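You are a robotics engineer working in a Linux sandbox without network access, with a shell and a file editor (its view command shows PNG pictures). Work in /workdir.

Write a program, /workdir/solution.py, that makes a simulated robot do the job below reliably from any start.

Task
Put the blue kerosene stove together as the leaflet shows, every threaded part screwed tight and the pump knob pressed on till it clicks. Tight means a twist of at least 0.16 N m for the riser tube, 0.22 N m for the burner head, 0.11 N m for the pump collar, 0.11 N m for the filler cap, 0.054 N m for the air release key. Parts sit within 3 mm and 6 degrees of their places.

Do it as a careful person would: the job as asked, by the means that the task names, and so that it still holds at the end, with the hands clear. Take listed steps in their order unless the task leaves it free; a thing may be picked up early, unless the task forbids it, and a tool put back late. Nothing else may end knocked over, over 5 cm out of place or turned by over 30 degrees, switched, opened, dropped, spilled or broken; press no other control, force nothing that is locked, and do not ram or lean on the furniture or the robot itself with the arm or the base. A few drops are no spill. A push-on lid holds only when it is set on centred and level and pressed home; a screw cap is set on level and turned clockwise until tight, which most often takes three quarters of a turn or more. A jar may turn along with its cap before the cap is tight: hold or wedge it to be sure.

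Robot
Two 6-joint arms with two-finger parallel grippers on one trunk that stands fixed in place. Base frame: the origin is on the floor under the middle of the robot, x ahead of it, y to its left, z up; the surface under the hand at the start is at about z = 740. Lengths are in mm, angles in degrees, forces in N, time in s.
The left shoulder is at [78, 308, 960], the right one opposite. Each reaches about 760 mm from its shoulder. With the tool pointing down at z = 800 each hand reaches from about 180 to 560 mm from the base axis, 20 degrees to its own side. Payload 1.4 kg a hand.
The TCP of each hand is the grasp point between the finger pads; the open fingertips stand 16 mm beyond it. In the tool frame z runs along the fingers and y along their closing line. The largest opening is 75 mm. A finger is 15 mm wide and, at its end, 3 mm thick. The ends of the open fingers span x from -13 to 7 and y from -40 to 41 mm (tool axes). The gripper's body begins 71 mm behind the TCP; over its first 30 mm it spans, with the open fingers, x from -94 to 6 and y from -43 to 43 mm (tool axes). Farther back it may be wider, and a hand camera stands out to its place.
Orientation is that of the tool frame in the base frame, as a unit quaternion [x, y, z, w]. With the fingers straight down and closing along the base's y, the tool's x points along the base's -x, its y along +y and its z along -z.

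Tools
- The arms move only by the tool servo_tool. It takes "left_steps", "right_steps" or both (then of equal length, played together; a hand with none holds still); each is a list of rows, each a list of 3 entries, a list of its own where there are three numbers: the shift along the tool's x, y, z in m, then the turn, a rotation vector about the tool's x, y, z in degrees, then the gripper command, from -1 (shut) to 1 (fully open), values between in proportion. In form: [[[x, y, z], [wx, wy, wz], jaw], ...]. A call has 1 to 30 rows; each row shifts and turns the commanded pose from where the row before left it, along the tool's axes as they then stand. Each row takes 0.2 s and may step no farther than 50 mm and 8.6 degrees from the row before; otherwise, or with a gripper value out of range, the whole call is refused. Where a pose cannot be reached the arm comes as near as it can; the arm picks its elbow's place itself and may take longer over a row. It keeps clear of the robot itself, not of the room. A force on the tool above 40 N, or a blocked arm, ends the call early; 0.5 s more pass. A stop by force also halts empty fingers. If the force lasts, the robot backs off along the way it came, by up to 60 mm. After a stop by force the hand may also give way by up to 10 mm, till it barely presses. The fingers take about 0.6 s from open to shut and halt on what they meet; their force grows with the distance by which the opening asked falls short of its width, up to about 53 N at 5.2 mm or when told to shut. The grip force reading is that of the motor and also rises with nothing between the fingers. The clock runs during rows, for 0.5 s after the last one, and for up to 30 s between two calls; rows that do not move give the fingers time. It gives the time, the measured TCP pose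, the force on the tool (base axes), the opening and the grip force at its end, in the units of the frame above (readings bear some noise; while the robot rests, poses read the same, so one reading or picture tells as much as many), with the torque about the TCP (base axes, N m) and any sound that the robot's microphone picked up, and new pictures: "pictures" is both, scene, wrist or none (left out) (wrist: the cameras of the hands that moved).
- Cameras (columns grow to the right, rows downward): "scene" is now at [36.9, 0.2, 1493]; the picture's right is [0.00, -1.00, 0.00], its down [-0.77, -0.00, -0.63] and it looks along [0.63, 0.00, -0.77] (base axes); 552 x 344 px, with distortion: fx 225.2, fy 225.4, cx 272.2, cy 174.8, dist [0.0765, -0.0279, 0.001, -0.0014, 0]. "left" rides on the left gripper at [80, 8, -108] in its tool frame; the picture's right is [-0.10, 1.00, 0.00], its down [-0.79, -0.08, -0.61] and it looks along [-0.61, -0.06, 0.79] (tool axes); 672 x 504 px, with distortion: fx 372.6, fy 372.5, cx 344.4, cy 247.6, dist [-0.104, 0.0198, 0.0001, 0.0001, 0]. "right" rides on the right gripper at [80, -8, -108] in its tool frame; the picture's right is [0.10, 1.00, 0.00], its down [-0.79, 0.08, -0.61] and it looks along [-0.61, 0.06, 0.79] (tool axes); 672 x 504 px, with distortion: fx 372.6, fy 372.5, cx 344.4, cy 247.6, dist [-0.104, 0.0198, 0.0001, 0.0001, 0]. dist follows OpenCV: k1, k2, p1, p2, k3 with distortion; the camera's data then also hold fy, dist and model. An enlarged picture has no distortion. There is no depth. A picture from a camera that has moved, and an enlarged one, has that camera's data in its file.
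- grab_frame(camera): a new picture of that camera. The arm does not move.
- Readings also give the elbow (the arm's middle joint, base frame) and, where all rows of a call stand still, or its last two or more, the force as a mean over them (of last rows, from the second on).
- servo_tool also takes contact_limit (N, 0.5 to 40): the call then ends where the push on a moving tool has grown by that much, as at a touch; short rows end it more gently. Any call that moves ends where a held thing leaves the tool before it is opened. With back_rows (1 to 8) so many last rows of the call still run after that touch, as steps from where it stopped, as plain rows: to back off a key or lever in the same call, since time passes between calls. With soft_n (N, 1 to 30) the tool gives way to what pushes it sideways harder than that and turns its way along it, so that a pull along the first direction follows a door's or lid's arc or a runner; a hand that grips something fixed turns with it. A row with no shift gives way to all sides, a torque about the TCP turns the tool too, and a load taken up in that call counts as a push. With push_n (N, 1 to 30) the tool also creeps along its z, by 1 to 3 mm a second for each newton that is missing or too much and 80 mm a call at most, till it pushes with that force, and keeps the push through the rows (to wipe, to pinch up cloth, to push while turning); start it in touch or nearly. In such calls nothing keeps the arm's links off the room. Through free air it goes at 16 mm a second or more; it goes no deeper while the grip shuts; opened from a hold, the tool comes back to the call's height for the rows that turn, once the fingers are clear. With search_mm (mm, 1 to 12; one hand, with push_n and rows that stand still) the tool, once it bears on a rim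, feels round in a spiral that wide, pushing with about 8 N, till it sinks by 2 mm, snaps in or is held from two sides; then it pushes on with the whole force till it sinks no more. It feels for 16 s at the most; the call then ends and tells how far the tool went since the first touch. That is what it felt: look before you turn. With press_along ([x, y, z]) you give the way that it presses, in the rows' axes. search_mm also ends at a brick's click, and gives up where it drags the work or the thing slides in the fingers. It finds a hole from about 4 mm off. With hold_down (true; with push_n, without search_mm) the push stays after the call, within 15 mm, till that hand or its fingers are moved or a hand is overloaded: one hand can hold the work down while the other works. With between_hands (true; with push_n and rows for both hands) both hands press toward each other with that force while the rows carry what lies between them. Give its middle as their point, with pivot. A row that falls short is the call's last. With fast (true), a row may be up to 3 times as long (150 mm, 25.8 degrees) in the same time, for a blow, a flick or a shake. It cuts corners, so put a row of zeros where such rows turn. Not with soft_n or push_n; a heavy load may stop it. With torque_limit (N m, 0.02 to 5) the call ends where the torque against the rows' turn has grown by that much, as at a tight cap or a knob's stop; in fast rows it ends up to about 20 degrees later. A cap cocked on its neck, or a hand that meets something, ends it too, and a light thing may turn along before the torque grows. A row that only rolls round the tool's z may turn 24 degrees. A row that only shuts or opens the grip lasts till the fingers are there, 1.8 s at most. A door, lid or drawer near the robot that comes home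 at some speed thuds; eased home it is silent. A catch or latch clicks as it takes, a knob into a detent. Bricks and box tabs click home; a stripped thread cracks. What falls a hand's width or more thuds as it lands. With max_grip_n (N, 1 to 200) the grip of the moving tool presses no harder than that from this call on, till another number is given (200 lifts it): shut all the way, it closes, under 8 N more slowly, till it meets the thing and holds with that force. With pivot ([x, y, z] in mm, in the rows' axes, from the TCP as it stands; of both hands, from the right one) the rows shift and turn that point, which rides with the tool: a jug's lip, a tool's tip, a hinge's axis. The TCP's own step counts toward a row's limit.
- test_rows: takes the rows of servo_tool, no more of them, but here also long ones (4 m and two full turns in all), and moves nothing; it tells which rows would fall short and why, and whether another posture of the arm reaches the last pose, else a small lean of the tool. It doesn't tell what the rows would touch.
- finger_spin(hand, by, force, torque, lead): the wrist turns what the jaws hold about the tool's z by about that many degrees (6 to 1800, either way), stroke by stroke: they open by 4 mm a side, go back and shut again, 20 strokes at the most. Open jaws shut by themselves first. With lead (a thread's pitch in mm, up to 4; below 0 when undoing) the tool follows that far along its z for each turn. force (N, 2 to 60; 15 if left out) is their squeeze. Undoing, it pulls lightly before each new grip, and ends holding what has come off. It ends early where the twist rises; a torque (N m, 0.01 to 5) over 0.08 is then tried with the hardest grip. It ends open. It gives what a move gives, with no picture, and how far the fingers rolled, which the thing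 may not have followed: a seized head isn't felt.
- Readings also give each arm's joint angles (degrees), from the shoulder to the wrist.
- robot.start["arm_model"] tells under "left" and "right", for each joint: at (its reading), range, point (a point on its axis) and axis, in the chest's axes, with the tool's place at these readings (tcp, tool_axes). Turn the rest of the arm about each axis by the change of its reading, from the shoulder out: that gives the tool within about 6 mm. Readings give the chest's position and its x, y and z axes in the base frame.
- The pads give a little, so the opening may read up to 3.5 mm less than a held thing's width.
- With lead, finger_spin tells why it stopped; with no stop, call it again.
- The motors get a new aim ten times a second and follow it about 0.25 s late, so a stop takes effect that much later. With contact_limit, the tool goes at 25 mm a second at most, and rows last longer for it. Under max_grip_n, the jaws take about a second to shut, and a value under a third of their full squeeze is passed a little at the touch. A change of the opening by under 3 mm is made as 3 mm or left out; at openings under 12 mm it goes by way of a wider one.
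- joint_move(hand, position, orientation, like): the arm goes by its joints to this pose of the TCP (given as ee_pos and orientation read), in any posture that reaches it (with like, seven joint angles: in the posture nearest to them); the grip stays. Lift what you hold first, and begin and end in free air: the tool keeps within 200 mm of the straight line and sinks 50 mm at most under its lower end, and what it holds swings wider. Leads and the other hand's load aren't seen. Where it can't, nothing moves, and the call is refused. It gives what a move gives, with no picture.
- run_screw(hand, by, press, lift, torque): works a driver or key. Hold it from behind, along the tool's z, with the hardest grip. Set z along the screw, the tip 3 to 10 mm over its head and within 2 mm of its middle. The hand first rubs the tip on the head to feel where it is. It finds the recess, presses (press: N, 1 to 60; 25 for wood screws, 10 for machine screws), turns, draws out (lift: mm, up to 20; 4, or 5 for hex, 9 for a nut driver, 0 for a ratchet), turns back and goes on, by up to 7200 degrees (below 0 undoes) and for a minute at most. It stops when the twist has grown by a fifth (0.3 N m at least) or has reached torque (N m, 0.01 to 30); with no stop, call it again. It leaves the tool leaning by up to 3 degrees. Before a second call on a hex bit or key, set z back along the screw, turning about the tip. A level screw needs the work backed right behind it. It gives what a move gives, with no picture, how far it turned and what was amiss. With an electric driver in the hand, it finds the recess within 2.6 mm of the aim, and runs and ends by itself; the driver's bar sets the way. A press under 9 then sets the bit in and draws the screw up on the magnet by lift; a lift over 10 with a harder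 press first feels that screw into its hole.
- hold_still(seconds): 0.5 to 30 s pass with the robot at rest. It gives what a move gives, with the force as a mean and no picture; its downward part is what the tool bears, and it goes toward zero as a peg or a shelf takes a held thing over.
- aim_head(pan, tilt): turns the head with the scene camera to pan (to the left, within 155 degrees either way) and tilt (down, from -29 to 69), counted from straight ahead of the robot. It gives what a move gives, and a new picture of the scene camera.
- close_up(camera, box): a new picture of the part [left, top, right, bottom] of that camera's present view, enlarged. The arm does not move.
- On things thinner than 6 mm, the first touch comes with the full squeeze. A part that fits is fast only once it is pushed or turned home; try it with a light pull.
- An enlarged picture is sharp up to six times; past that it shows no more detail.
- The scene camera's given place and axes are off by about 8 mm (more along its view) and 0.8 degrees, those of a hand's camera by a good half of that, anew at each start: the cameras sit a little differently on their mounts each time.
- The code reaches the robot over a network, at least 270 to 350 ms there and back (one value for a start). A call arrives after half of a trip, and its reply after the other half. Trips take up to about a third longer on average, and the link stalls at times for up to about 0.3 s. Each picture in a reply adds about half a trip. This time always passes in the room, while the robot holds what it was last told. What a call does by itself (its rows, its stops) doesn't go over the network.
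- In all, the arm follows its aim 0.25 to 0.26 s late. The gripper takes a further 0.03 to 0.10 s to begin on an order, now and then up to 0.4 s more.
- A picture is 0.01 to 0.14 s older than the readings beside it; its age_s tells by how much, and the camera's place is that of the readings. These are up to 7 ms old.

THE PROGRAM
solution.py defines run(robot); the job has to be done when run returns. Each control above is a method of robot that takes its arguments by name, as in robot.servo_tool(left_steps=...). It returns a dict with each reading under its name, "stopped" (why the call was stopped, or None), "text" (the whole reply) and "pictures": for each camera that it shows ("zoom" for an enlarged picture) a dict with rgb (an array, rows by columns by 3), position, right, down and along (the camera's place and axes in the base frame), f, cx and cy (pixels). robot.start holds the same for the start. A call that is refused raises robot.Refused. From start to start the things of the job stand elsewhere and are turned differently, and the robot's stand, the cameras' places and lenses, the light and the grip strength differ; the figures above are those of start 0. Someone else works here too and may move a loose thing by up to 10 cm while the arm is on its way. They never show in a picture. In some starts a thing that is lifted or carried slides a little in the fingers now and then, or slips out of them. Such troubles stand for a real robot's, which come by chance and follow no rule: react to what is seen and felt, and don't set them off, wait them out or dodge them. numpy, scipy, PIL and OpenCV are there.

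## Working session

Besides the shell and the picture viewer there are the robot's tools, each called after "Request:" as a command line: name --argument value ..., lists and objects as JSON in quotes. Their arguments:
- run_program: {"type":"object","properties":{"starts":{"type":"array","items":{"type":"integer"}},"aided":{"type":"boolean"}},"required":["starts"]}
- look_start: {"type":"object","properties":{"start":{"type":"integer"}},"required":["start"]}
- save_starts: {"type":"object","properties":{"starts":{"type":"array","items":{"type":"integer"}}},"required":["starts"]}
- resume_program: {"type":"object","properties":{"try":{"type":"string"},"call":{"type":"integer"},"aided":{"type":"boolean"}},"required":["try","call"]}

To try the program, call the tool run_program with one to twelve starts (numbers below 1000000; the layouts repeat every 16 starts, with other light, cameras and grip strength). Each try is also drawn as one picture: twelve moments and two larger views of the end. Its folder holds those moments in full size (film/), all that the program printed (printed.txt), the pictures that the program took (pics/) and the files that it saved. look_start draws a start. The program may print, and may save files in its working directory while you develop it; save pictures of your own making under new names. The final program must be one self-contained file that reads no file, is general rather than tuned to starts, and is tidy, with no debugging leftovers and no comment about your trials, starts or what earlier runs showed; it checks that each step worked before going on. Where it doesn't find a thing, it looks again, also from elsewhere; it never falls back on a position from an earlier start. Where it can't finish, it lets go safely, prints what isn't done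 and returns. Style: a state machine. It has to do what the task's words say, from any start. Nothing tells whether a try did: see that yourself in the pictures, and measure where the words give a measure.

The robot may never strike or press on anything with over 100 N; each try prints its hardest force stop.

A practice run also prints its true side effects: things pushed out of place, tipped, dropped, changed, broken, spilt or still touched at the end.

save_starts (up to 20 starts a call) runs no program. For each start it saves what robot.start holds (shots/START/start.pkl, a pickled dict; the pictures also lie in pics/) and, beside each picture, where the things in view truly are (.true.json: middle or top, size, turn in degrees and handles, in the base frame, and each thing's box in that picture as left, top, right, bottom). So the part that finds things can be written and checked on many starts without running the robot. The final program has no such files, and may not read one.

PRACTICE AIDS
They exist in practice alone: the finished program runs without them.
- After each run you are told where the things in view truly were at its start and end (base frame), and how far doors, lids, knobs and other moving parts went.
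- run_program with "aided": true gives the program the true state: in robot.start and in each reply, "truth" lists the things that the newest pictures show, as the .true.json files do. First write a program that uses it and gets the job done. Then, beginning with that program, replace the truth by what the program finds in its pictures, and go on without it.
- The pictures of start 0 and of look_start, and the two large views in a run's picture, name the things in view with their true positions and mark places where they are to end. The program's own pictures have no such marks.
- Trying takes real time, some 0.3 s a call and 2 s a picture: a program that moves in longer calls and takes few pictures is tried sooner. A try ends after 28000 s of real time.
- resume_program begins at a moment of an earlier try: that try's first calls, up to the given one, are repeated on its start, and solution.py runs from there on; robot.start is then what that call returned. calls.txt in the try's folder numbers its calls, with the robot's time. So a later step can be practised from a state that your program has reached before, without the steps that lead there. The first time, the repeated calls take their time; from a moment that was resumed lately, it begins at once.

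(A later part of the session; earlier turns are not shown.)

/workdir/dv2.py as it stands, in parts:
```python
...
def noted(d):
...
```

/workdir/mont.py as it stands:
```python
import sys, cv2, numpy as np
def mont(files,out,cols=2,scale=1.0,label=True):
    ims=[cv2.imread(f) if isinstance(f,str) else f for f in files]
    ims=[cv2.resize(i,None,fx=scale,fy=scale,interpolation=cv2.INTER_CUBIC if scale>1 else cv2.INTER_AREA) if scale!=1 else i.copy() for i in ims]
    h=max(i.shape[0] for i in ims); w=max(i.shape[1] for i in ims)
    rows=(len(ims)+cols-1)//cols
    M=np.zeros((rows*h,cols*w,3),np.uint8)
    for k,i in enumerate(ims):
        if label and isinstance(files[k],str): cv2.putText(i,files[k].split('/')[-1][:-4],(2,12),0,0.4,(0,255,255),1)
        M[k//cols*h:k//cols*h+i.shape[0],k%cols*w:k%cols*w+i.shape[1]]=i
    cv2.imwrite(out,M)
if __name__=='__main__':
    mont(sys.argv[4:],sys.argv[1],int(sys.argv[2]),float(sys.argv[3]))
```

Request:
run_program --starts '[101,102,103,104,105,106,107,108,109,110,111,113]' --aided true

```text
start 101: the program ran to its end; ended at 57 s after 34 calls; force stops 0; side effects: none; picture: runs/015_start101/film.png
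truly, at the start (base frame, mm): stove tank middle [539.0, -1.0, 801.0], turned -99.0 degrees; priming cup middle [384.0, -223.0, 746.0], turned -105.0 degrees; inner burner cap middle [566.0, -206.0, 749.0], turned -73.0 degrees; outer burner cap middle [460.0, -213.0, 754.0], turned -88.0 degrees; stove leg middle [496.0, 373.0, 827.0], turned -180.0 degrees; stove leg middle [496.0, 323.0, 827.0], turned -180.0 degrees; stove leg middle [496.0, 273.0, 827.0], turned -180.0 degrees; pot ring middle [666.0, 331.0, 750.0], turned -96.0 degrees; pump plunger middle [481.0, 223.0, 800.0], turned -90.0 degrees; riser tube middle [388.0, -134.0, 769.0], turned -84.0 degrees; burner head middle [464.0, -365.0, 763.0], turned -93.0 degrees; pump collar middle [594.0, -320.0, 747.0], turned -110.0 degrees; pump knob middle [589.0, -263.0, 751.0], turned -129.0 degrees; filler cap middle [590.0, 489.0, 752.0], turned -56.0 degrees; air release key middle [518.0, -492.0, 751.0], turned -111.0 degrees; stove leg rack middle [493.0, 298.0, 759.0], turned -90.0 degrees
truly, at the end (base frame, mm): stove tank middle [539.0, -1.0, 801.0], turned -99.0 degrees; priming cup middle [384.0, -223.0, 746.0], turned -105.0 degrees; inner burner cap middle [566.0, -206.0, 749.0], turned -73.0 degrees; outer burner cap middle [460.0, -213.0, 754.0], turned -88.0 degrees; stove leg middle [496.0, 373.0, 827.0], turned -180.0 degrees; stove leg middle [496.0, 323.0, 827.0], turned -180.0 degrees; stove leg middle [496.0, 273.0, 827.0], turned -180.0 degrees; pot ring middle [666.0, 331.0, 750.0], turned -96.0 degrees; pump plunger middle [481.0, 223.0, 800.0], turned -90.0 degrees; riser tube middle [388.0, -134.0, 769.0], turned -84.0 degrees; burner head middle [464.0, -365.0, 763.0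], turned -93.0 degrees; pump collar middle [594.0, -320.0, 747.0], turned -110.0 degrees; pump knob middle [589.0, -263.0, 751.0], turned -129.0 degrees; filler cap middle [590.0, 489.0, 752.0], turned -56.0 degrees; air release key middle [518.0, -492.0, 751.0], turned -111.0 degrees; stove leg rack middle [493.0, 298.0, 759.0], turned -90.0 degrees

start 102: the program ran to its end; ended at 57 s after 34 calls; force stops 0; side effects: none; picture: runs/015_start102/film.png
truly, at the start (base frame, mm): stove tank middle [568.0, 89.0, 801.0], turned -97.0 degrees; priming cup middle [328.0, -86.0, 746.0], turned -88.0 degrees; inner burner cap middle [416.0, -77.0, 749.0], turned -69.0 degrees; outer burner cap middle [587.0, -154.0, 754.0], turned -102.0 degrees; stove leg middle [335.0, 360.0, 827.0], turned -163.0 degrees; stove leg middle [349.0, 312.0, 827.0], turned -163.0 degrees; stove leg middle [364.0, 265.0, 827.0], turned -163.0 degrees; pot ring middle [656.0, 441.0, 750.0], turned -106.0 degrees; pump plunger middle [364.0, 212.0, 800.0], turned -73.0 degrees; riser tube middle [418.0, -128.0, 769.0], turned -113.0 degrees; burner head middle [370.0, -289.0, 763.0], turned -104.0 degrees; pump collar middle [430.0, -180.0, 747.0], turned -92.0 degrees; pump knob middle [677.0, -227.0, 751.0], turned -110.0 degrees; filler cap middle [425.0, 466.0, 752.0], turned -103.0 degrees; air release key middle [376.0, -355.0, 751.0], turned -110.0 degrees; stove leg rack middle [354.0, 288.0, 759.0], turned -73.0 degrees
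truly, at the end (base frame, mm): stove tank middle [568.0, 89.0, 801.0], turned -97.0 degrees; priming cup middle [328.0, -86.0, 746.0], turned -88.0 degrees; inner burner cap middle [416.0, -77.0, 749.0], turned -69.0 degrees; outer burner cap middle [587.0, -154.0, 754.0], turned -102.0 degrees; stove leg middle [335.0, 360.0, 827.0], turned -163.0 degrees; stove leg middle [349.0, 312.0, 827.0], turned -163.0 degrees; stove leg middle [364.0, 265.0, 827.0], turned -163.0 degrees; pot ring middle [656.0, 441.0, 750.0], turned -106.0 degrees; pump plunger middle [364.0, 212.0, 800.0], turned -73.0 degrees; riser tube middle [418.0, -128.0, 769.0], turned -113.0 degrees; burner head middle [370.0, -289.0, 763.0], turned -104.0 degrees; pump collar middle [430.0, -180.0, 747.0], turned -92.0 degrees; pump knob middle [677.0, -227.0, 751.0], turned -110.0 degrees; filler cap middle [425.0, 466.0, 752.0], turned -103.0 degrees; air release key middle [376.0, -355.0, 751.0], turned -110.0 degrees; stove leg rack middle [354.0, 288.0, 759.0], turned -73.0 degrees

start 103: the program ran to its end; ended at 51 s after 30 calls; force stops 0; side effects: none; picture: runs/015_start103/film.png
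truly, at the start (base frame, mm): stove tank middle [653.0, 39.0, 801.0], turned -89.0 degrees; priming cup middle [504.0, -244.0, 746.0], turned -95.0 degrees; inner burner cap middle [569.0, -225.0, 749.0], turned -124.0 degrees; outer burner cap middle [622.0, -281.0, 754.0], turned -103.0 degrees; stove leg middle [431.0, 347.0, 827.0], turned 169.0 degrees; stove leg middle [422.0, 298.0, 827.0], turned 169.0 degrees; stove leg middle [412.0, 249.0, 827.0], turned 169.0 degrees; pot ring middle [598.0, 310.0, 750.0], turned -84.0 degrees; pump plunger middle [388.0, 203.0, 800.0], turned -101.0 degrees; riser tube middle [468.0, -138.0, 769.0], turned -57.0 degrees; burner head middle [381.0, -203.0, 763.0], turned -55.0 degrees; pump collar middle [553.0, -322.0, 747.0], turned -79.0 degrees; pump knob middle [657.0, -357.0, 751.0], turned -89.0 degrees; filler cap middle [357.0, 450.0, 752.0], turned -71.0 degrees; air release key middle [470.0, -425.0, 751.0], turned -104.0 degrees; stove leg rack middle [415.0, 274.0, 759.0], turned -101.0 degrees
truly, at the end (base frame, mm): stove tank middle [653.0, 39.0, 801.0], turned -89.0 degrees; priming cup middle [504.0, -244.0, 746.0], turned -95.0 degrees; inner burner cap middle [569.0, -225.0, 749.0], turned -124.0 degrees; outer burner cap middle [622.0, -281.0, 754.0], turned -103.0 degrees; stove leg middle [431.0, 347.0, 827.0], turned 169.0 degrees; stove leg middle [422.0, 298.0, 827.0], turned 169.0 degrees; stove leg middle [412.0, 249.0, 827.0], turned 169.0 degrees; pot ring middle [598.0, 310.0, 750.0], turned -84.0 degrees; pump plunger middle [388.0, 203.0, 800.0], turned -101.0 degrees; riser tube middle [468.0, -138.0, 769.0], turned -57.0 degrees; burner head middle [381.0, -203.0, 763.0],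 turned -55.0 degrees; pump collar middle [553.0, -322.0, 747.0], turned -79.0 degrees; pump knob middle [657.0, -357.0, 751.0], turned -89.0 degrees; filler cap middle [264.0, 458.0, 752.0], turned -67.0 degrees; air release key middle [470.0, -425.0, 751.0], turned -104.0 degrees; stove leg rack middle [415.0, 274.0, 759.0], turned -101.0 degrees

start 104: the program ran to its end; ended at 66 s after 38 calls; force stops 0; side effects: none; picture: runs/015_start104/film.png
truly, at the start (base frame, mm): stove tank middle [553.0, 38.0, 801.0], turned -85.0 degrees; priming cup middle [481.0, -222.0, 746.0], turned -82.0 degrees; inner burner cap middle [647.0, -211.0, 749.0], turned -77.0 degrees; outer burner cap middle [553.0, -233.0, 754.0], turned -101.0 degrees; stove leg middle [447.0, 422.0, 827.0], turned 165.0 degrees; stove leg middle [435.0, 374.0, 827.0], turned 165.0 degrees; stove leg middle [422.0, 325.0, 827.0], turned 165.0 degrees; pot ring middle [620.0, 336.0, 750.0], turned -72.0 degrees; pump plunger middle [395.0, 281.0, 800.0], turned -105.0 degrees; riser tube middle [407.0, -160.0, 769.0], turned -84.0 degrees; burner head middle [409.0, -226.0, 763.0], turned -79.0 degrees; pump collar middle [514.0, -306.0, 747.0], turned -63.0 degrees; pump knob middle [658.0, -344.0, 751.0], turned -116.0 degrees; filler cap middle [550.0, 473.0, 752.0], turned -99.0 degrees; air release key middle [591.0, -301.0, 751.0], turned -67.0 degrees; stove leg rack middle [426.0, 350.0, 759.0], turned -105.0 degrees
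truly, at the end (base frame, mm): stove tank middle [553.0, 38.0, 801.0], turned -85.0 degrees; priming cup middle [481.0, -222.0, 746.0], turned -82.0 degrees; inner burner cap middle [647.0, -211.0, 749.0], turned -77.0 degrees; outer burner cap middle [553.0, -233.0, 754.0], turned -101.0 degrees; stove leg middle [447.0, 422.0, 827.0], turned 165.0 degrees; stove leg middle [435.0, 374.0, 827.0], turned 165.0 degrees; stove leg middle [422.0, 325.0, 827.0], turned 165.0 degrees; pot ring middle [620.0, 336.0, 750.0], turned -72.0 degrees; pump plunger middle [395.0, 281.0, 800.0], turned -105.0 degrees; riser tube middle [407.0, -160.0, 769.0], turned -84.0 degrees; burner head middle [409.0, -226.0, 763.0], turned -79.0 degrees; pump collar middle [514.0, -306.0, 747.0], turned -63.0 degrees; pump knob middle [658.0, -344.0, 751.0], turned -116.0 degrees; filler cap middle [550.0, 473.0, 752.0], turned -99.0 degrees; air release key middle [591.0, -301.0, 751.0], turned -67.0 degrees; stove leg rack middle [426.0, 350.0, 759.0], turned -105.0 degrees

start 105: the program ran to its end; ended at 57 s after 34 calls; force stops 0; side effects: none; picture: runs/015_start105/film.png
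truly, at the start (base frame, mm): stove tank middle [514.0, 34.0, 801.0], turned -91.0 degrees; priming cup middle [358.0, -139.0, 746.0], turned -127.0 degrees; inner burner cap middle [528.0, -219.0, 749.0], turned -106.0 degrees; outer burner cap middle [579.0, -263.0, 754.0], turned -92.0 degrees; stove leg middle [446.0, 420.0, 827.0], turned -176.0 degrees; stove leg middle [450.0, 370.0, 827.0], turned -176.0 degrees; stove leg middle [453.0, 320.0, 827.0], turned -176.0 degrees; pot ring middle [607.0, 296.0, 750.0], turned -90.0 degrees; pump plunger middle [442.0, 269.0, 800.0], turned -86.0 degrees; riser tube middle [450.0, -163.0, 769.0], turned -98.0 degrees; burner head middle [391.0, -292.0, 763.0], turned -76.0 degrees; pump collar middle [530.0, -356.0, 747.0], turned -90.0 degrees; pump knob middle [688.0, -223.0, 751.0], turned -80.0 degrees; filler cap middle [618.0, 496.0, 752.0], turned -97.0 degrees; air release key middle [468.0, -268.0, 751.0], turned -86.0 degrees; stove leg rack middle [449.0, 345.0, 759.0], turned -86.0 degrees
truly, at the end (base frame, mm): stove tank middle [514.0, 34.0, 801.0], turned -91.0 degrees; priming cup middle [358.0, -139.0, 746.0], turned -127.0 degrees; inner burner cap middle [528.0, -219.0, 749.0], turned -106.0 degrees; outer burner cap middle [579.0, -263.0, 754.0], turned -92.0 degrees; stove leg middle [446.0, 420.0, 827.0], turned -176.0 degrees; stove leg middle [450.0, 370.0, 827.0], turned -176.0 degrees; stove leg middle [453.0, 320.0, 827.0], turned -176.0 degrees; pot ring middle [607.0, 296.0, 750.0], turned -90.0 degrees; pump plunger middle [442.0, 269.0, 800.0], turned -86.0 degrees; riser tube middle [450.0, -163.0, 769.0], turned -98.0 degrees; burner head middle [391.0, -292.0, 763.0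], turned -76.0 degrees; pump collar middle [530.0, -356.0, 747.0], turned -90.0 degrees; pump knob middle [688.0, -223.0, 751.0], turned -80.0 degrees; filler cap middle [618.0, 496.0, 752.0], turned -97.0 degrees; air release key middle [468.0, -268.0, 751.0], turned -86.0 degrees; stove leg rack middle [449.0, 345.0, 759.0], turned -86.0 degrees

start 106: the program ran to its end; ended at 51 s after 30 calls; force stops 0; side effects: none; picture: runs/015_start106/film.png
truly, at the start (base frame, mm): stove tank middle [645.0, 35.0, 801.0], turned -87.0 degrees; priming cup middle [427.0, -234.0, 746.0], turned -108.0 degrees; inner burner cap middle [530.0, -185.0, 749.0], turned -73.0 degrees; outer burner cap middle [629.0, -230.0, 754.0], turned -99.0 degrees; stove leg middle [390.0, 421.0, 827.0], turned -167.0 degrees; stove leg middle [401.0, 372.0, 827.0], turned -167.0 degrees; stove leg middle [412.0, 324.0, 827.0], turned -167.0 degrees; pot ring middle [618.0, 333.0, 750.0], turned -111.0 degrees; pump plunger middle [409.0, 272.0, 800.0], turned -77.0 degrees; riser tube middle [471.0, -167.0, 769.0], turned -127.0 degrees; burner head middle [489.0, -317.0, 763.0], turned -97.0 degrees; pump collar middle [561.0, -267.0, 747.0], turned -66.0 degrees; pump knob middle [559.0, -349.0, 751.0], turned -54.0 degrees; filler cap middle [385.0, 504.0, 752.0], turned -72.0 degrees; air release key middle [431.0, -345.0, 751.0], turned -105.0 degrees; stove leg rack middle [404.0, 347.0, 759.0], turned -77.0 degrees
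truly, at the end (base frame, mm): stove tank middle [645.0, 35.0, 801.0], turned -87.0 degrees; priming cup middle [427.0, -234.0, 746.0], turned -108.0 degrees; inner burner cap middle [530.0, -185.0, 749.0], turned -73.0 degrees; outer burner cap middle [629.0, -230.0, 754.0], turned -99.0 degrees; stove leg middle [390.0, 421.0, 827.0], turned -167.0 degrees; stove leg middle [401.0, 372.0, 827.0], turned -167.0 degrees; stove leg middle [412.0, 324.0, 827.0], turned -167.0 degrees; pot ring middle [618.0, 333.0, 750.0], turned -111.0 degrees; pump plunger middle [409.0, 272.0, 800.0], turned -77.0 degrees; riser tube middle [471.0, -167.0, 769.0], turned -127.0 degrees; burner head middle [489.0, -317.0, 763.0], turned -97.0 degrees; pump collar middle [561.0, -267.0, 747.0], turned -66.0 degrees; pump knob middle [559.0, -349.0, 751.0], turned -54.0 degrees; filler cap middle [385.0, 504.0, 752.0], turned -72.0 degrees; air release key middle [431.0, -345.0, 751.0], turned -105.0 degrees; stove leg rack middle [404.0, 347.0, 759.0], turned -77.0 degrees

start 107: the program ran to its end; ended at 47 s after 30 calls; force stops 0; side effects: none; picture: runs/015_start107/film.png
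truly, at the start (base frame, mm): stove tank middle [641.0, 53.0, 801.0], turned -93.0 degrees; priming cup middle [410.0, -177.0, 746.0], turned -89.0 degrees; inner burner cap middle [531.0, -213.0, 749.0], turned -93.0 degrees; outer burner cap middle [602.0, -236.0, 754.0], turned -64.0 degrees; stove leg middle [376.0, 401.0, 827.0], turned -152.0 degrees; stove leg middle [399.0, 357.0, 827.0], turned -152.0 degrees; stove leg middle [422.0, 313.0, 827.0], turned -152.0 degrees; pot ring middle [655.0, 406.0, 750.0], turned -80.0 degrees; pump plunger middle [432.0, 262.0, 800.0], turned -62.0 degrees; riser tube middle [484.0, -144.0, 769.0], turned -63.0 degrees; burner head middle [400.0, -337.0, 763.0], turned -117.0 degrees; pump collar middle [464.0, -256.0, 747.0], turned -110.0 degrees; pump knob middle [575.0, -337.0, 751.0], turned -129.0 degrees; filler cap middle [471.0, 540.0, 752.0], turned -76.0 degrees; air release key middle [595.0, -394.0, 751.0], turned -108.0 degrees; stove leg rack middle [408.0, 334.0, 759.0], turned -62.0 degrees
truly, at the end (base frame, mm): stove tank middle [641.0, 53.0, 801.0], turned -93.0 degrees; priming cup middle [410.0, -177.0, 746.0], turned -89.0 degrees; inner burner cap middle [531.0, -213.0, 749.0], turned -93.0 degrees; outer burner cap middle [602.0, -236.0, 754.0], turned -64.0 degrees; stove leg middle [376.0, 401.0, 827.0], turned -152.0 degrees; stove leg middle [399.0, 357.0, 827.0], turned -152.0 degrees; stove leg middle [422.0, 313.0, 827.0], turned -152.0 degrees; pot ring middle [655.0, 406.0, 750.0], turned -80.0 degrees; pump plunger middle [432.0, 262.0, 800.0], turned -62.0 degrees; riser tube middle [484.0, -144.0, 769.0], turned -63.0 degrees; burner head middle [400.0, -337.0, 763.0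], turned -117.0 degrees; pump collar middle [464.0, -256.0, 747.0], turned -110.0 degrees; pump knob middle [575.0, -337.0, 751.0], turned -129.0 degrees; filler cap middle [471.0, 540.0, 752.0], turned -76.0 degrees; air release key middle [595.0, -394.0, 751.0], turned -108.0 degrees; stove leg rack middle [408.0, 334.0, 759.0], turned -62.0 degrees

start 108: the program ran to its end; ended at 51 s after 30 calls; force stops 0; side effects: none; picture: runs/015_start108/film.png
truly, at the start (base frame, mm): stove tank middle [609.0, 54.0, 801.0], turned -93.0 degrees; priming cup middle [447.0, -178.0, 746.0], turned -95.0 degrees; inner burner cap middle [534.0, -149.0, 749.0], turned -57.0 degrees; outer burner cap middle [563.0, -246.0, 754.0], turned -53.0 degrees; stove leg middle [400.0, 423.0, 827.0], turned -160.0 degrees; stove leg middle [417.0, 376.0, 827.0], turned -160.0 degrees; stove leg middle [435.0, 329.0, 827.0], turned -160.0 degrees; pot ring middle [650.0, 347.0, 750.0], turned -72.0 degrees; pump plunger middle [438.0, 277.0, 800.0], turned -70.0 degrees; riser tube middle [604.0, -174.0, 769.0], turned -66.0 degrees; burner head middle [368.0, -241.0, 763.0], turned -70.0 degrees; pump collar middle [478.0, -298.0, 747.0], turned -75.0 degrees; pump knob middle [661.0, -190.0, 751.0], turned -116.0 degrees; filler cap middle [495.0, 520.0, 752.0], turned -58.0 degrees; air release key middle [571.0, -325.0, 751.0], turned -76.0 degrees; stove leg rack middle [424.0, 351.0, 759.0], turned -70.0 degrees
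truly, at the end (base frame, mm): stove tank middle [609.0, 54.0, 801.0], turned -93.0 degrees; priming cup middle [447.0, -178.0, 746.0], turned -95.0 degrees; inner burner cap middle [534.0, -149.0, 749.0], turned -57.0 degrees; outer burner cap middle [563.0, -246.0, 754.0], turned -53.0 degrees; stove leg middle [400.0, 423.0, 827.0], turned -160.0 degrees; stove leg middle [417.0, 376.0, 827.0], turned -160.0 degrees; stove leg middle [435.0, 329.0, 827.0], turned -160.0 degrees; pot ring middle [650.0, 347.0, 750.0], turned -72.0 degrees; pump plunger middle [438.0, 277.0, 800.0], turned -70.0 degrees; riser tube middle [604.0, -174.0, 769.0], turned -66.0 degrees; burner head middle [368.0, -241.0, 763.0], turned -70.0 degrees; pump collar middle [478.0, -298.0, 747.0], turned -75.0 degrees; pump knob middle [661.0, -190.0, 751.0], turned -116.0 degrees; filler cap middle [495.0, 520.0, 752.0], turned -58.0 degrees; air release key middle [571.0, -325.0, 751.0], turned -76.0 degrees; stove leg rack middle [424.0, 351.0, 759.0], turned -70.0 degrees

start 109: the program ran to its end; ended at 63 s after 36 calls; force stops 0; side effects: none; picture: runs/015_start109/film.png
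truly, at the start (base frame, mm): stove tank middle [576.0, 35.0, 801.0], turned -95.0 degrees; priming cup middle [391.0, -206.0, 746.0], turned -54.0 degrees; inner burner cap middle [541.0, -165.0, 749.0], turned -73.0 degrees; outer burner cap middle [568.0, -236.0, 754.0], turned -99.0 degrees; stove leg middle [394.0, 404.0, 827.0], turned 168.0 degrees; stove leg middle [384.0, 355.0, 827.0], turned 168.0 degrees; stove leg middle [374.0, 306.0, 827.0], turned 168.0 degrees; pot ring middle [554.0, 332.0, 750.0], turned -95.0 degrees; pump plunger middle [349.0, 260.0, 800.0], turned -102.0 degrees; riser tube middle [398.0, -139.0, 769.0], turned -89.0 degrees; burner head middle [487.0, -322.0, 763.0], turned -81.0 degrees; pump collar middle [459.0, -244.0, 747.0], turned -85.0 degrees; pump knob middle [733.0, -267.0, 751.0], turned -125.0 degrees; filler cap middle [479.0, 540.0, 752.0], turned -91.0 degrees; air release key middle [590.0, -389.0, 751.0], turned -103.0 degrees; stove leg rack middle [377.0, 331.0, 759.0], turned -102.0 degrees
truly, at the end (base frame, mm): stove tank middle [576.0, 35.0, 801.0], turned -95.0 degrees; priming cup middle [391.0, -206.0, 746.0], turned -54.0 degrees; inner burner cap middle [541.0, -165.0, 749.0], turned -73.0 degrees; outer burner cap middle [568.0, -236.0, 754.0], turned -99.0 degrees; stove leg middle [394.0, 404.0, 827.0], turned 168.0 degrees; stove leg middle [384.0, 355.0, 827.0], turned 168.0 degrees; stove leg middle [374.0, 306.0, 827.0], turned 168.0 degrees; pot ring middle [554.0, 332.0, 750.0], turned -95.0 degrees; pump plunger middle [349.0, 260.0, 800.0], turned -102.0 degrees; riser tube middle [398.0, -139.0, 769.0], turned -89.0 degrees; burner head middle [487.0, -322.0, 763.0], turned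 -81.0 degrees; pump collar middle [459.0, -244.0, 747.0], turned -85.0 degrees; pump knob middle [733.0, -267.0, 751.0], turned -125.0 degrees; filler cap middle [479.0, 540.0, 752.0], turned -91.0 degrees; air release key middle [590.0, -389.0, 751.0], turned -103.0 degrees; stove leg rack middle [377.0, 331.0, 759.0], turned -102.0 degrees

start 110: the program crashed; ended at 20 s after 13 calls; force stops 0; side effects: none; picture: runs/015_start110/film.png
truly, at the start (base frame, mm): stove tank middle [609.0, 47.0, 801.0], turned -91.0 degrees; priming cup middle [589.0, -238.0, 746.0], turned -96.0 degrees; inner burner cap middle [480.0, -44.0, 749.0], turned -109.0 degrees; outer burner cap middle [467.0, -149.0, 754.0], turned -81.0 degrees; stove leg middle [372.0, 363.0, 827.0], turned -176.0 degrees; stove leg middle [375.0, 313.0, 827.0], turned -176.0 degrees; stove leg middle [379.0, 263.0, 827.0], turned -176.0 degrees; pot ring middle [559.0, 374.0, 750.0], turned -75.0 degrees; pump plunger middle [367.0, 212.0, 800.0], turned -86.0 degrees; riser tube middle [409.0, -163.0, 769.0], turned -62.0 degrees; burner head middle [371.0, -296.0, 763.0], turned -112.0 degrees; pump collar middle [468.0, -333.0, 747.0], turned -58.0 degrees; filler cap middle [414.0, 431.0, 752.0], turned -96.0 degrees; air release key middle [392.0, -401.0, 751.0], turned -87.0 degrees; stove leg rack middle [374.0, 288.0, 759.0], turned -86.0 degrees
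truly, at the end (base frame, mm): stove tank middle [609.0, 47.0, 801.0], turned -91.0 degrees; priming cup middle [589.0, -238.0, 746.0], turned -96.0 degrees; inner burner cap middle [480.0, -44.0, 749.0], turned -109.0 degrees; outer burner cap middle [467.0, -149.0, 754.0], turned -81.0 degrees; stove leg middle [372.0, 363.0, 827.0], turned -176.0 degrees; stove leg middle [375.0, 313.0, 827.0], turned -176.0 degrees; stove leg middle [379.0, 263.0, 827.0], turned -176.0 degrees; pot ring middle [559.0, 374.0, 750.0], turned -75.0 degrees; pump plunger middle [367.0, 212.0, 800.0], turned -86.0 degrees; riser tube middle [409.0, -163.0, 769.0], turned -62.0 degrees; burner head middle [371.0, -296.0, 763.0], turned -112.0 degrees; pump collar middle [468.0, -333.0, 747.0], turned -58.0 degrees; pump knob middle [555.0, -346.0, 751.0], turned -90.0 degrees; filler cap middle [414.0, 431.0, 752.0], turned -96.0 degrees; stove leg rack middle [374.0, 288.0, 759.0], turned -86.0 degrees
Traceback (most recent call last):
  File "solution.py", line 20, in run
    th=get(W,kinds[i]); k=th.kind; P=apply(th.frame,[0,0,k.pinch]); back=max(55,k.height-k.pinch+35)
  File "/workdir/exp2.py", line 22, in get
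    def get(W,kind,i=0): return [t for t in W.things if t.kind is kind][i]
                                ~~~~~~~~~~~~~~~~~~~~~~~~~~~~~~~~~~~~~~~^^^
IndexError: list index out of range

start 111: the program ran to its end; ended at 55 s after 34 calls; force stops 0; side effects: none; picture: runs/015_start111/film.png
truly, at the start (base frame, mm): stove tank middle [607.0, -55.0, 801.0], turned -85.0 degrees; priming cup middle [442.0, -309.0, 746.0], turned -74.0 degrees; inner burner cap middle [504.0, -273.0, 749.0], turned -91.0 degrees; outer burner cap middle [619.0, -292.0, 754.0], turned -125.0 degrees; stove leg middle [472.0, 333.0, 827.0], turned -179.0 degrees; stove leg middle [473.0, 283.0, 827.0], turned -180.0 degrees; stove leg middle [473.0, 233.0, 827.0], turned -180.0 degrees; pot ring middle [618.0, 222.0, 750.0], turned -106.0 degrees; pump plunger middle [458.0, 183.0, 800.0], turned -89.0 degrees; riser tube middle [398.0, -132.0, 769.0], turned -94.0 degrees; burner head middle [434.0, -423.0, 763.0], turned -108.0 degrees; pump collar middle [534.0, -338.0, 747.0], turned -99.0 degrees; pump knob middle [794.0, -307.0, 751.0], turned -115.0 degrees; filler cap middle [373.0, 301.0, 752.0], turned -92.0 degrees; air release key middle [538.0, -413.0, 751.0], turned -111.0 degrees; stove leg rack middle [470.0, 258.0, 759.0], turned -89.0 degrees
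truly, at the end (base frame, mm): stove tank middle [607.0, -55.0, 801.0], turned -85.0 degrees; priming cup middle [442.0, -309.0, 746.0], turned -74.0 degrees; inner burner cap middle [504.0, -273.0, 749.0], turned -91.0 degrees; outer burner cap middle [619.0, -292.0, 754.0], turned -125.0 degrees; stove leg middle [472.0, 333.0, 827.0], turned -179.0 degrees; stove leg middle [473.0, 283.0, 827.0], turned -180.0 degrees; stove leg middle [473.0, 233.0, 827.0], turned -180.0 degrees; pot ring middle [618.0, 222.0, 750.0], turned -106.0 degrees; pump plunger middle [458.0, 183.0, 800.0], turned -89.0 degrees; riser tube middle [398.0, -132.0, 769.0], turned -94.0 degrees; burner head middle [434.0, -423.0, 763.0], turned -108.0 degrees; pump collar middle [534.0, -338.0, 747.0], turned -99.0 degrees; pump knob middle [794.0, -307.0, 751.0], turned -115.0 degrees; filler cap middle [373.0, 301.0, 752.0], turned -92.0 degrees; air release key middle [538.0, -413.0, 751.0], turned -111.0 degrees; stove leg rack middle [470.0, 258.0, 759.0], turned -89.0 degrees

start 113: the program crashed; ended at 17 s after 11 calls; force stops 0; side effects: none; picture: runs/015_start113/film.png
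truly, at the start (base frame, mm): stove tank middle [636.0, 47.0, 801.0], turned -81.0 degrees; priming cup middle [365.0, -123.0, 746.0], turned -126.0 degrees; inner burner cap middle [431.0, -87.0, 749.0], turned -101.0 degrees; outer burner cap middle [624.0, -228.0, 754.0], turned -97.0 degrees; stove leg middle [427.0, 372.0, 827.0], turned 180.0 degrees; stove leg middle [427.0, 322.0, 827.0], turned 180.0 degrees; stove leg middle [427.0, 272.0, 827.0], turned 180.0 degrees; pot ring middle [637.0, 366.0, 750.0], turned -90.0 degrees; pump plunger middle [412.0, 222.0, 800.0], turned -90.0 degrees; riser tube middle [434.0, -144.0, 769.0], turned -106.0 degrees; burner head middle [380.0, -266.0, 763.0], turned -121.0 degrees; pump collar middle [489.0, -199.0, 747.0], turned -122.0 degrees; filler cap middle [480.0, 526.0, 752.0], turned -79.0 degrees; stove leg rack middle [424.0, 297.0, 759.0], turned -90.0 degrees
truly, at the end (base frame, mm): stove tank middle [636.0, 47.0, 801.0], turned -81.0 degrees; priming cup middle [365.0, -123.0, 746.0], turned -126.0 degrees; inner burner cap middle [431.0, -87.0, 749.0], turned -101.0 degrees; outer burner cap middle [624.0, -228.0, 754.0], turned -97.0 degrees; stove leg middle [427.0, 372.0, 827.0], turned 180.0 degrees; stove leg middle [427.0, 322.0, 827.0], turned 180.0 degrees; stove leg middle [427.0, 272.0, 827.0], turned 180.0 degrees; pot ring middle [637.0, 366.0, 750.0], turned -90.0 degrees; pump plunger middle [412.0, 222.0, 800.0], turned -90.0 degrees; riser tube middle [434.0, -144.0, 769.0], turned -106.0 degrees; burner head middle [380.0, -266.0, 763.0], turned -121.0 degrees; pump collar middle [489.0, -199.0, 747.0], turned -122.0 degrees; pump knob middle [597.0, -328.0, 751.0], turned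 -73.0 degrees; filler cap middle [480.0, 526.0, 752.0], turned -79.0 degrees; air release key middle [537.0, -380.0, 751.0], turned -123.0 degrees; stove leg rack middle [424.0, 297.0, 759.0], turned -90.0 degrees
Traceback (most recent call last):
  File "solution.py", line 20, in run
    th=get(W,kinds[i]); k=th.kind; P=apply(th.frame,[0,0,k.pinch]); back=max(55,k.height-k.pinch+35)
  File "/workdir/exp2.py", line 22, in get
    def get(W,kind,i=0): return [t for t in W.things if t.kind is kind][i]
                                ~~~~~~~~~~~~~~~~~~~~~~~~~~~~~~~~~~~~~~~^^^
IndexError: list index out of range
```

```bash
cd /workdir && grep -h -c . runs/015_*/out.txt | tr '\n' ' '; grep -h -E "stopped|skip" runs/015_*/out.txt; for s in 101 103 106; do cut -c1-150 runs/015_start$s/out.txt; done; python3 mont.py v/a.png 3 0.8 runs/015_start10[1-6]/p/006_sz.png runs/015_start10[1-3]/p/007_sz.png
```

```text
22 23 23 24 22 23 23 23 24 5 23 4 skip 380 20 0
skip 380 20 0
skip 330 25 70
skip 380 20 0
skip 380 20 0
skip 330 25 70
skip 380 20 0
skip 380 20 0
skip 330 25 70
skip 380 20 0
skip 380 20 0
skip 330 25 70
skip 380 20 0
skip 380 20 0
skip 380 20 0
skip 330 25 70
skip 380 20 0
skip 380 20 0
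skip 330 25 70
right [-2.25  7.68  4.36] 0.5279941939876269
right 380 20 0 93.2 [ 3.56 -0.1   0.49 -0.52 -0.93  2.16] 0.82
right 330 25 70 20.8 [ 0.47  3.95  1.02  0.43 -0.7   0.35] 0.83
right 330 30 -70 9.5 [-2.84  4.26 -0.37  0.15  0.03  0.14] 0.84
air release key 10 [-0.17  1.41  2.07  0.1   0.01  0.11]
priming cup 0 [ 3.92 -0.89  3.34  0.17 -0.61 -0.3 ]
riser tube 0 [ 2.01 -3.39 -0.81 -0.36  0.65 -0.35]
[[-0.58  0.04 -0.03  0.07  1.22  1.38]
 [ 0.12  0.04 -0.03  0.1   0.2   0.09]
 [ 0.   -0.24 -0.11 -0.04  0.02  0.  ]
 [ 1.08  1.21 -1.63  0.54 -0.    0.26]
 [ 0.68  1.64  2.81 -0.14 -0.08 -0.29]]
left [ 0.63  3.62 -4.04] 0.8619851021511015
left 380 20 0 94.6 [-10.88  13.94 -10.89   1.11   3.12   1.18] 0.81
left 330 25 70 21.9 [-2.05 -4.57 -0.57 -1.03  0.55 -0.71] 0.86
left 330 30 -70 8.8 [ 2.36 -4.81  0.55 -0.28 -0.25 -0.15] 0.87
leg 10 [ 1.8  -3.84  9.36  0.11 -1.16 -0.32]
[[-0.31 -0.32  0.42 -2.68  0.21  0.51]
 [ 0.11  0.01  0.02  0.1   0.08  0.09]
 [ 0.    0.1  -0.18 -0.1   0.01  0.  ]
 [ 0.47  0.12 -2.16  0.12 -0.56  0.16]
 [-5.15  0.42  0.6   0.45 -0.29 -0.15]]
right [-14.26   0.9    2.67] 0.5361768277281281
skip 380 20 0
skip 330 25 70
right 330 30 -70 94.0 [ 1.28 15.32  8.76  4.69 -0.75 -0.15] 0.85
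pump collar 10 [ 1.6  -4.2   1.06 -0.12 -0.22 -0.3 ]
outer burner cap 20 [-1.3   4.78 -4.06 -0.03  0.65  0.25]
riser tube 0 [ 5.25  0.35  7.33  0.31 -0.9  -0.1 ]
[[ 0.24  0.24 -0.01  1.02 -2.01 -1.35]
 [ 0.19  0.02  0.02  0.1   0.15  0.08]
 [ 0.   -0.1   0.   -0.01  0.    0.  ]
 [-0.76 -1.12  0.17 -1.22  1.55 -0.27]
 [ 1.55  1.65  0.49 -0.08 -0.01  0.12]]
left [ 2.48 -1.54 -0.4 ] 0.8509681387083664
skip 380 20 0
left 330 25 70 91.8 [ 3.58  2.66  2.06 -0.11 -1.01  1.78] 0.83
left 330 30 -70 35.5 [ 2.09 -4.61  3.96 -0.71 -1.36 -0.59] 0.84
filler cap 0 [ 1.33 -2.58  1.99  0.19 -0.4  -0.34]
leg 0 [-0.17  2.39  2.25 -0.01 -0.01  0.33]
[[ 0.07  0.17 -0.17  1.15 -0.58  1.01]
 [ 0.16  0.05  0.01  0.1   0.15  0.05]
 [ 0.    0.02  0.01 -0.01 -0.    0.  ]
 [-0.94  0.32  0.34 -0.06 -0.39  0.3 ]
 [ 3.78 -0.33  0.59 -0.17  0.06  0.03]]
right [-0.82  1.98 -2.71] 0.5607399048187066
skip 380 20 0
skip 330 25 70
right 330 30 -70 94.3 [ 8.25 20.15 24.67  4.18 -3.79  0.04] 0.83
air release key 0 [ 2.37 -0.2   6.24  0.   -0.88 -0.38]
pump collar 10 [-0.12  0.49 -0.73 -0.13  0.12  0.4 ]
inner burner cap 0 [-6.36 -5.25 -8.54 -0.82  2.11 -0.09]
[[-0.3   0.58  0.1   1.82 -0.9  -1.01]
 [ 0.19  0.02  0.02  0.1   0.15  0.08]
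 [ 0.   -0.24 -0.03 -0.02  0.    0.  ]
 [-0.29 -1.64  0.37 -2.14  1.03 -0.05]
 [ 2.75  1.04  0.42 -0.06  0.07 -0.14]]
left [ 0.41 -4.13  2.52] 0.819221383750675
skip 380 20 0
left 330 25 70 91.1 [ 4.61 10.94 -3.74  3.58 -0.29 -1.58] 0.81
left 330 30 -70 34.6 [-2.95 -0.89 -2.14  1.13  0.83 -0.04] 0.83
filler cap 0 [ 5.18  0.71  5.23  0.35 -0.84 -0.26]
pot ring 20 [ 1.68  3.2   3.01 -0.1  -0.36  0.56]
[[ 0.28 -0.28  0.29 -1.   -1.86 -2.01]
 [ 0.16  0.01  0.03  0.1   0.15  0.05]
 [ 0.    0.09 -0.07  0.01 -0.    0.  ]
 [-1.27 -0.3  -0.41  0.02 -0.59 -0.67]
 [-4.44  2.35 -1.03 -0.1  -0.06  0.14]]
```

View /workdir/v/a.png

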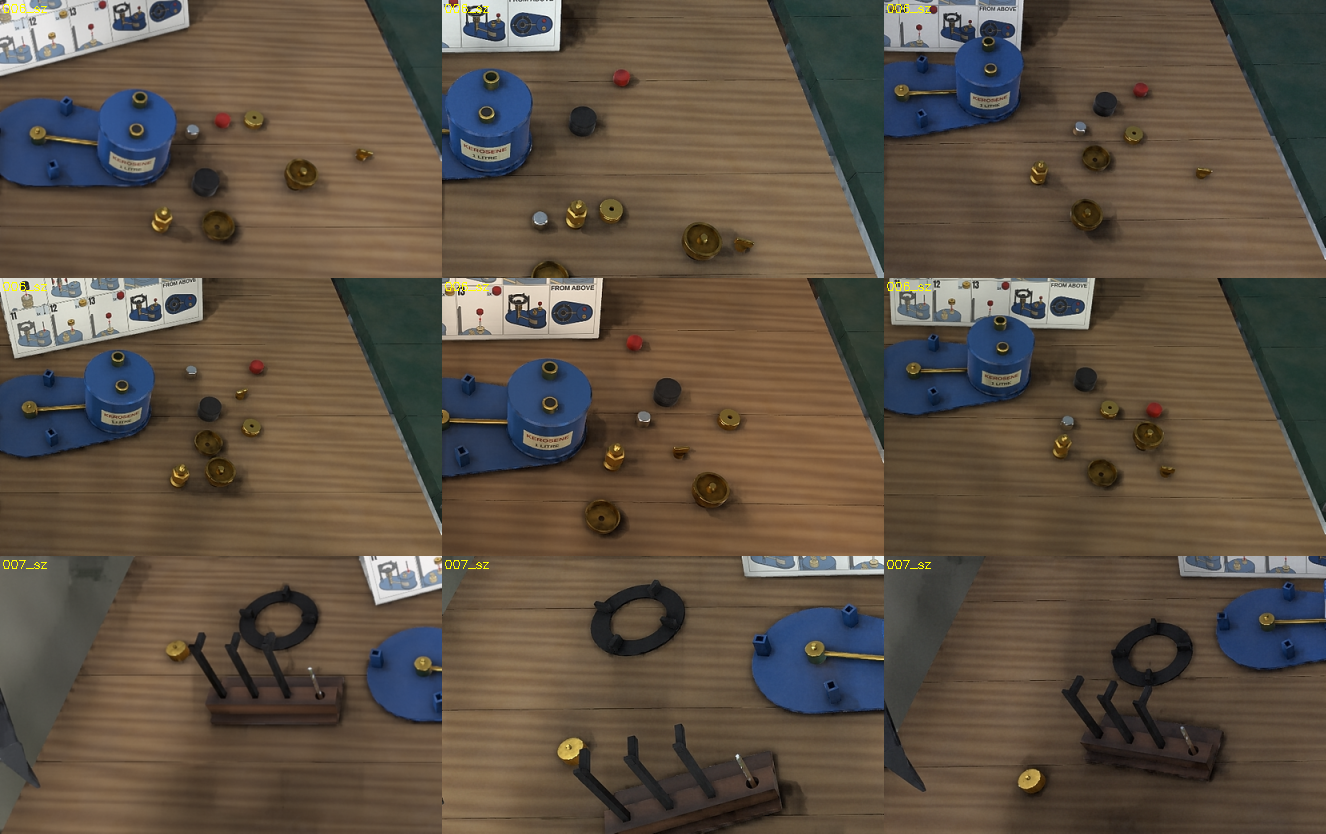

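```bash
cd /workdir && cat > col1.py <<'E'
from dv2 import *
ims=[]
for s,n in ((101,6),(105,6),(103,7),(102,12),(104,13),(108,14)):
    A=noted(f'015_start{s}'); v=A[n]
    c=np.log(cv2.GaussianBlur(v.rgb.astype(np.float32),(0,0),1.0)+4)
    u=c[...,0]-c[...,1]; w=c[...,1]-c[...,2]; l=c.mean(2)
    m=(u>.15)&(u<.55)&(w>.15)&(w<.55); u0,w0,l0=[np.median(x[m]) for x in(u,w,l)]; print(s,n,u0,w0,np.exp(l0),[np.percentile(x[m]-np.median(x[m]),[1,16,84,99]).round(2) for x in (u,w,l)])
    f=lambda x,k:cv2.cvtColor(np.clip(128+k*x,0,255).astype(np.uint8),cv2.COLOR_GRAY2BGR)
    ims+=[cv2.resize(i,(448,300)) for i in(v.rgb[:,:,::-1],f(u-u0,350),f(w-w0,250))]
mont(ims,'v/a.png',3,.9)
E
python3 col1.py
```

```text
101 6 0.21005869 0.2617874 95.63672 [array([-0.03, -0.01,  0.01,  0.03]), array([-0.05, -0.02,  0.02,  0.05]), array([-0.71, -0.18,  0.12,  0.21])]
105 6 0.29037476 0.3672495 85.666794 [array([-0.07, -0.01,  0.01,  0.03]), array([-0.09, -0.02,  0.02,  0.05]), array([-0.81, -0.18,  0.14,  0.24])]
103 7 0.20225573 0.23428774 74.53219 [array([-0.03, -0.01,  0.02,  0.05]), array([-0.06, -0.02,  0.02,  0.04]), array([-0.82, -0.21,  0.15,  0.28])]
102 12 0.24959373 0.29562044 86.87733 [array([-0.04, -0.01,  0.01,  0.03]), array([-0.09, -0.02,  0.02,  0.04]), array([-0.78, -0.18,  0.12,  0.25])]
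104 13 0.17596865 0.26985645 94.85962 [array([-0.02, -0.01,  0.02,  0.04]), array([-0.06, -0.02,  0.02,  0.03]), array([-0.59, -0.11,  0.09,  0.17])]
108 14 0.28912544 0.33004856 107.55716 [array([-0.09, -0.02,  0.02,  0.14]), array([-0.16, -0.02,  0.02,  0.04]), array([-0.96, -0.3 ,  0.21,  0.34])]
```

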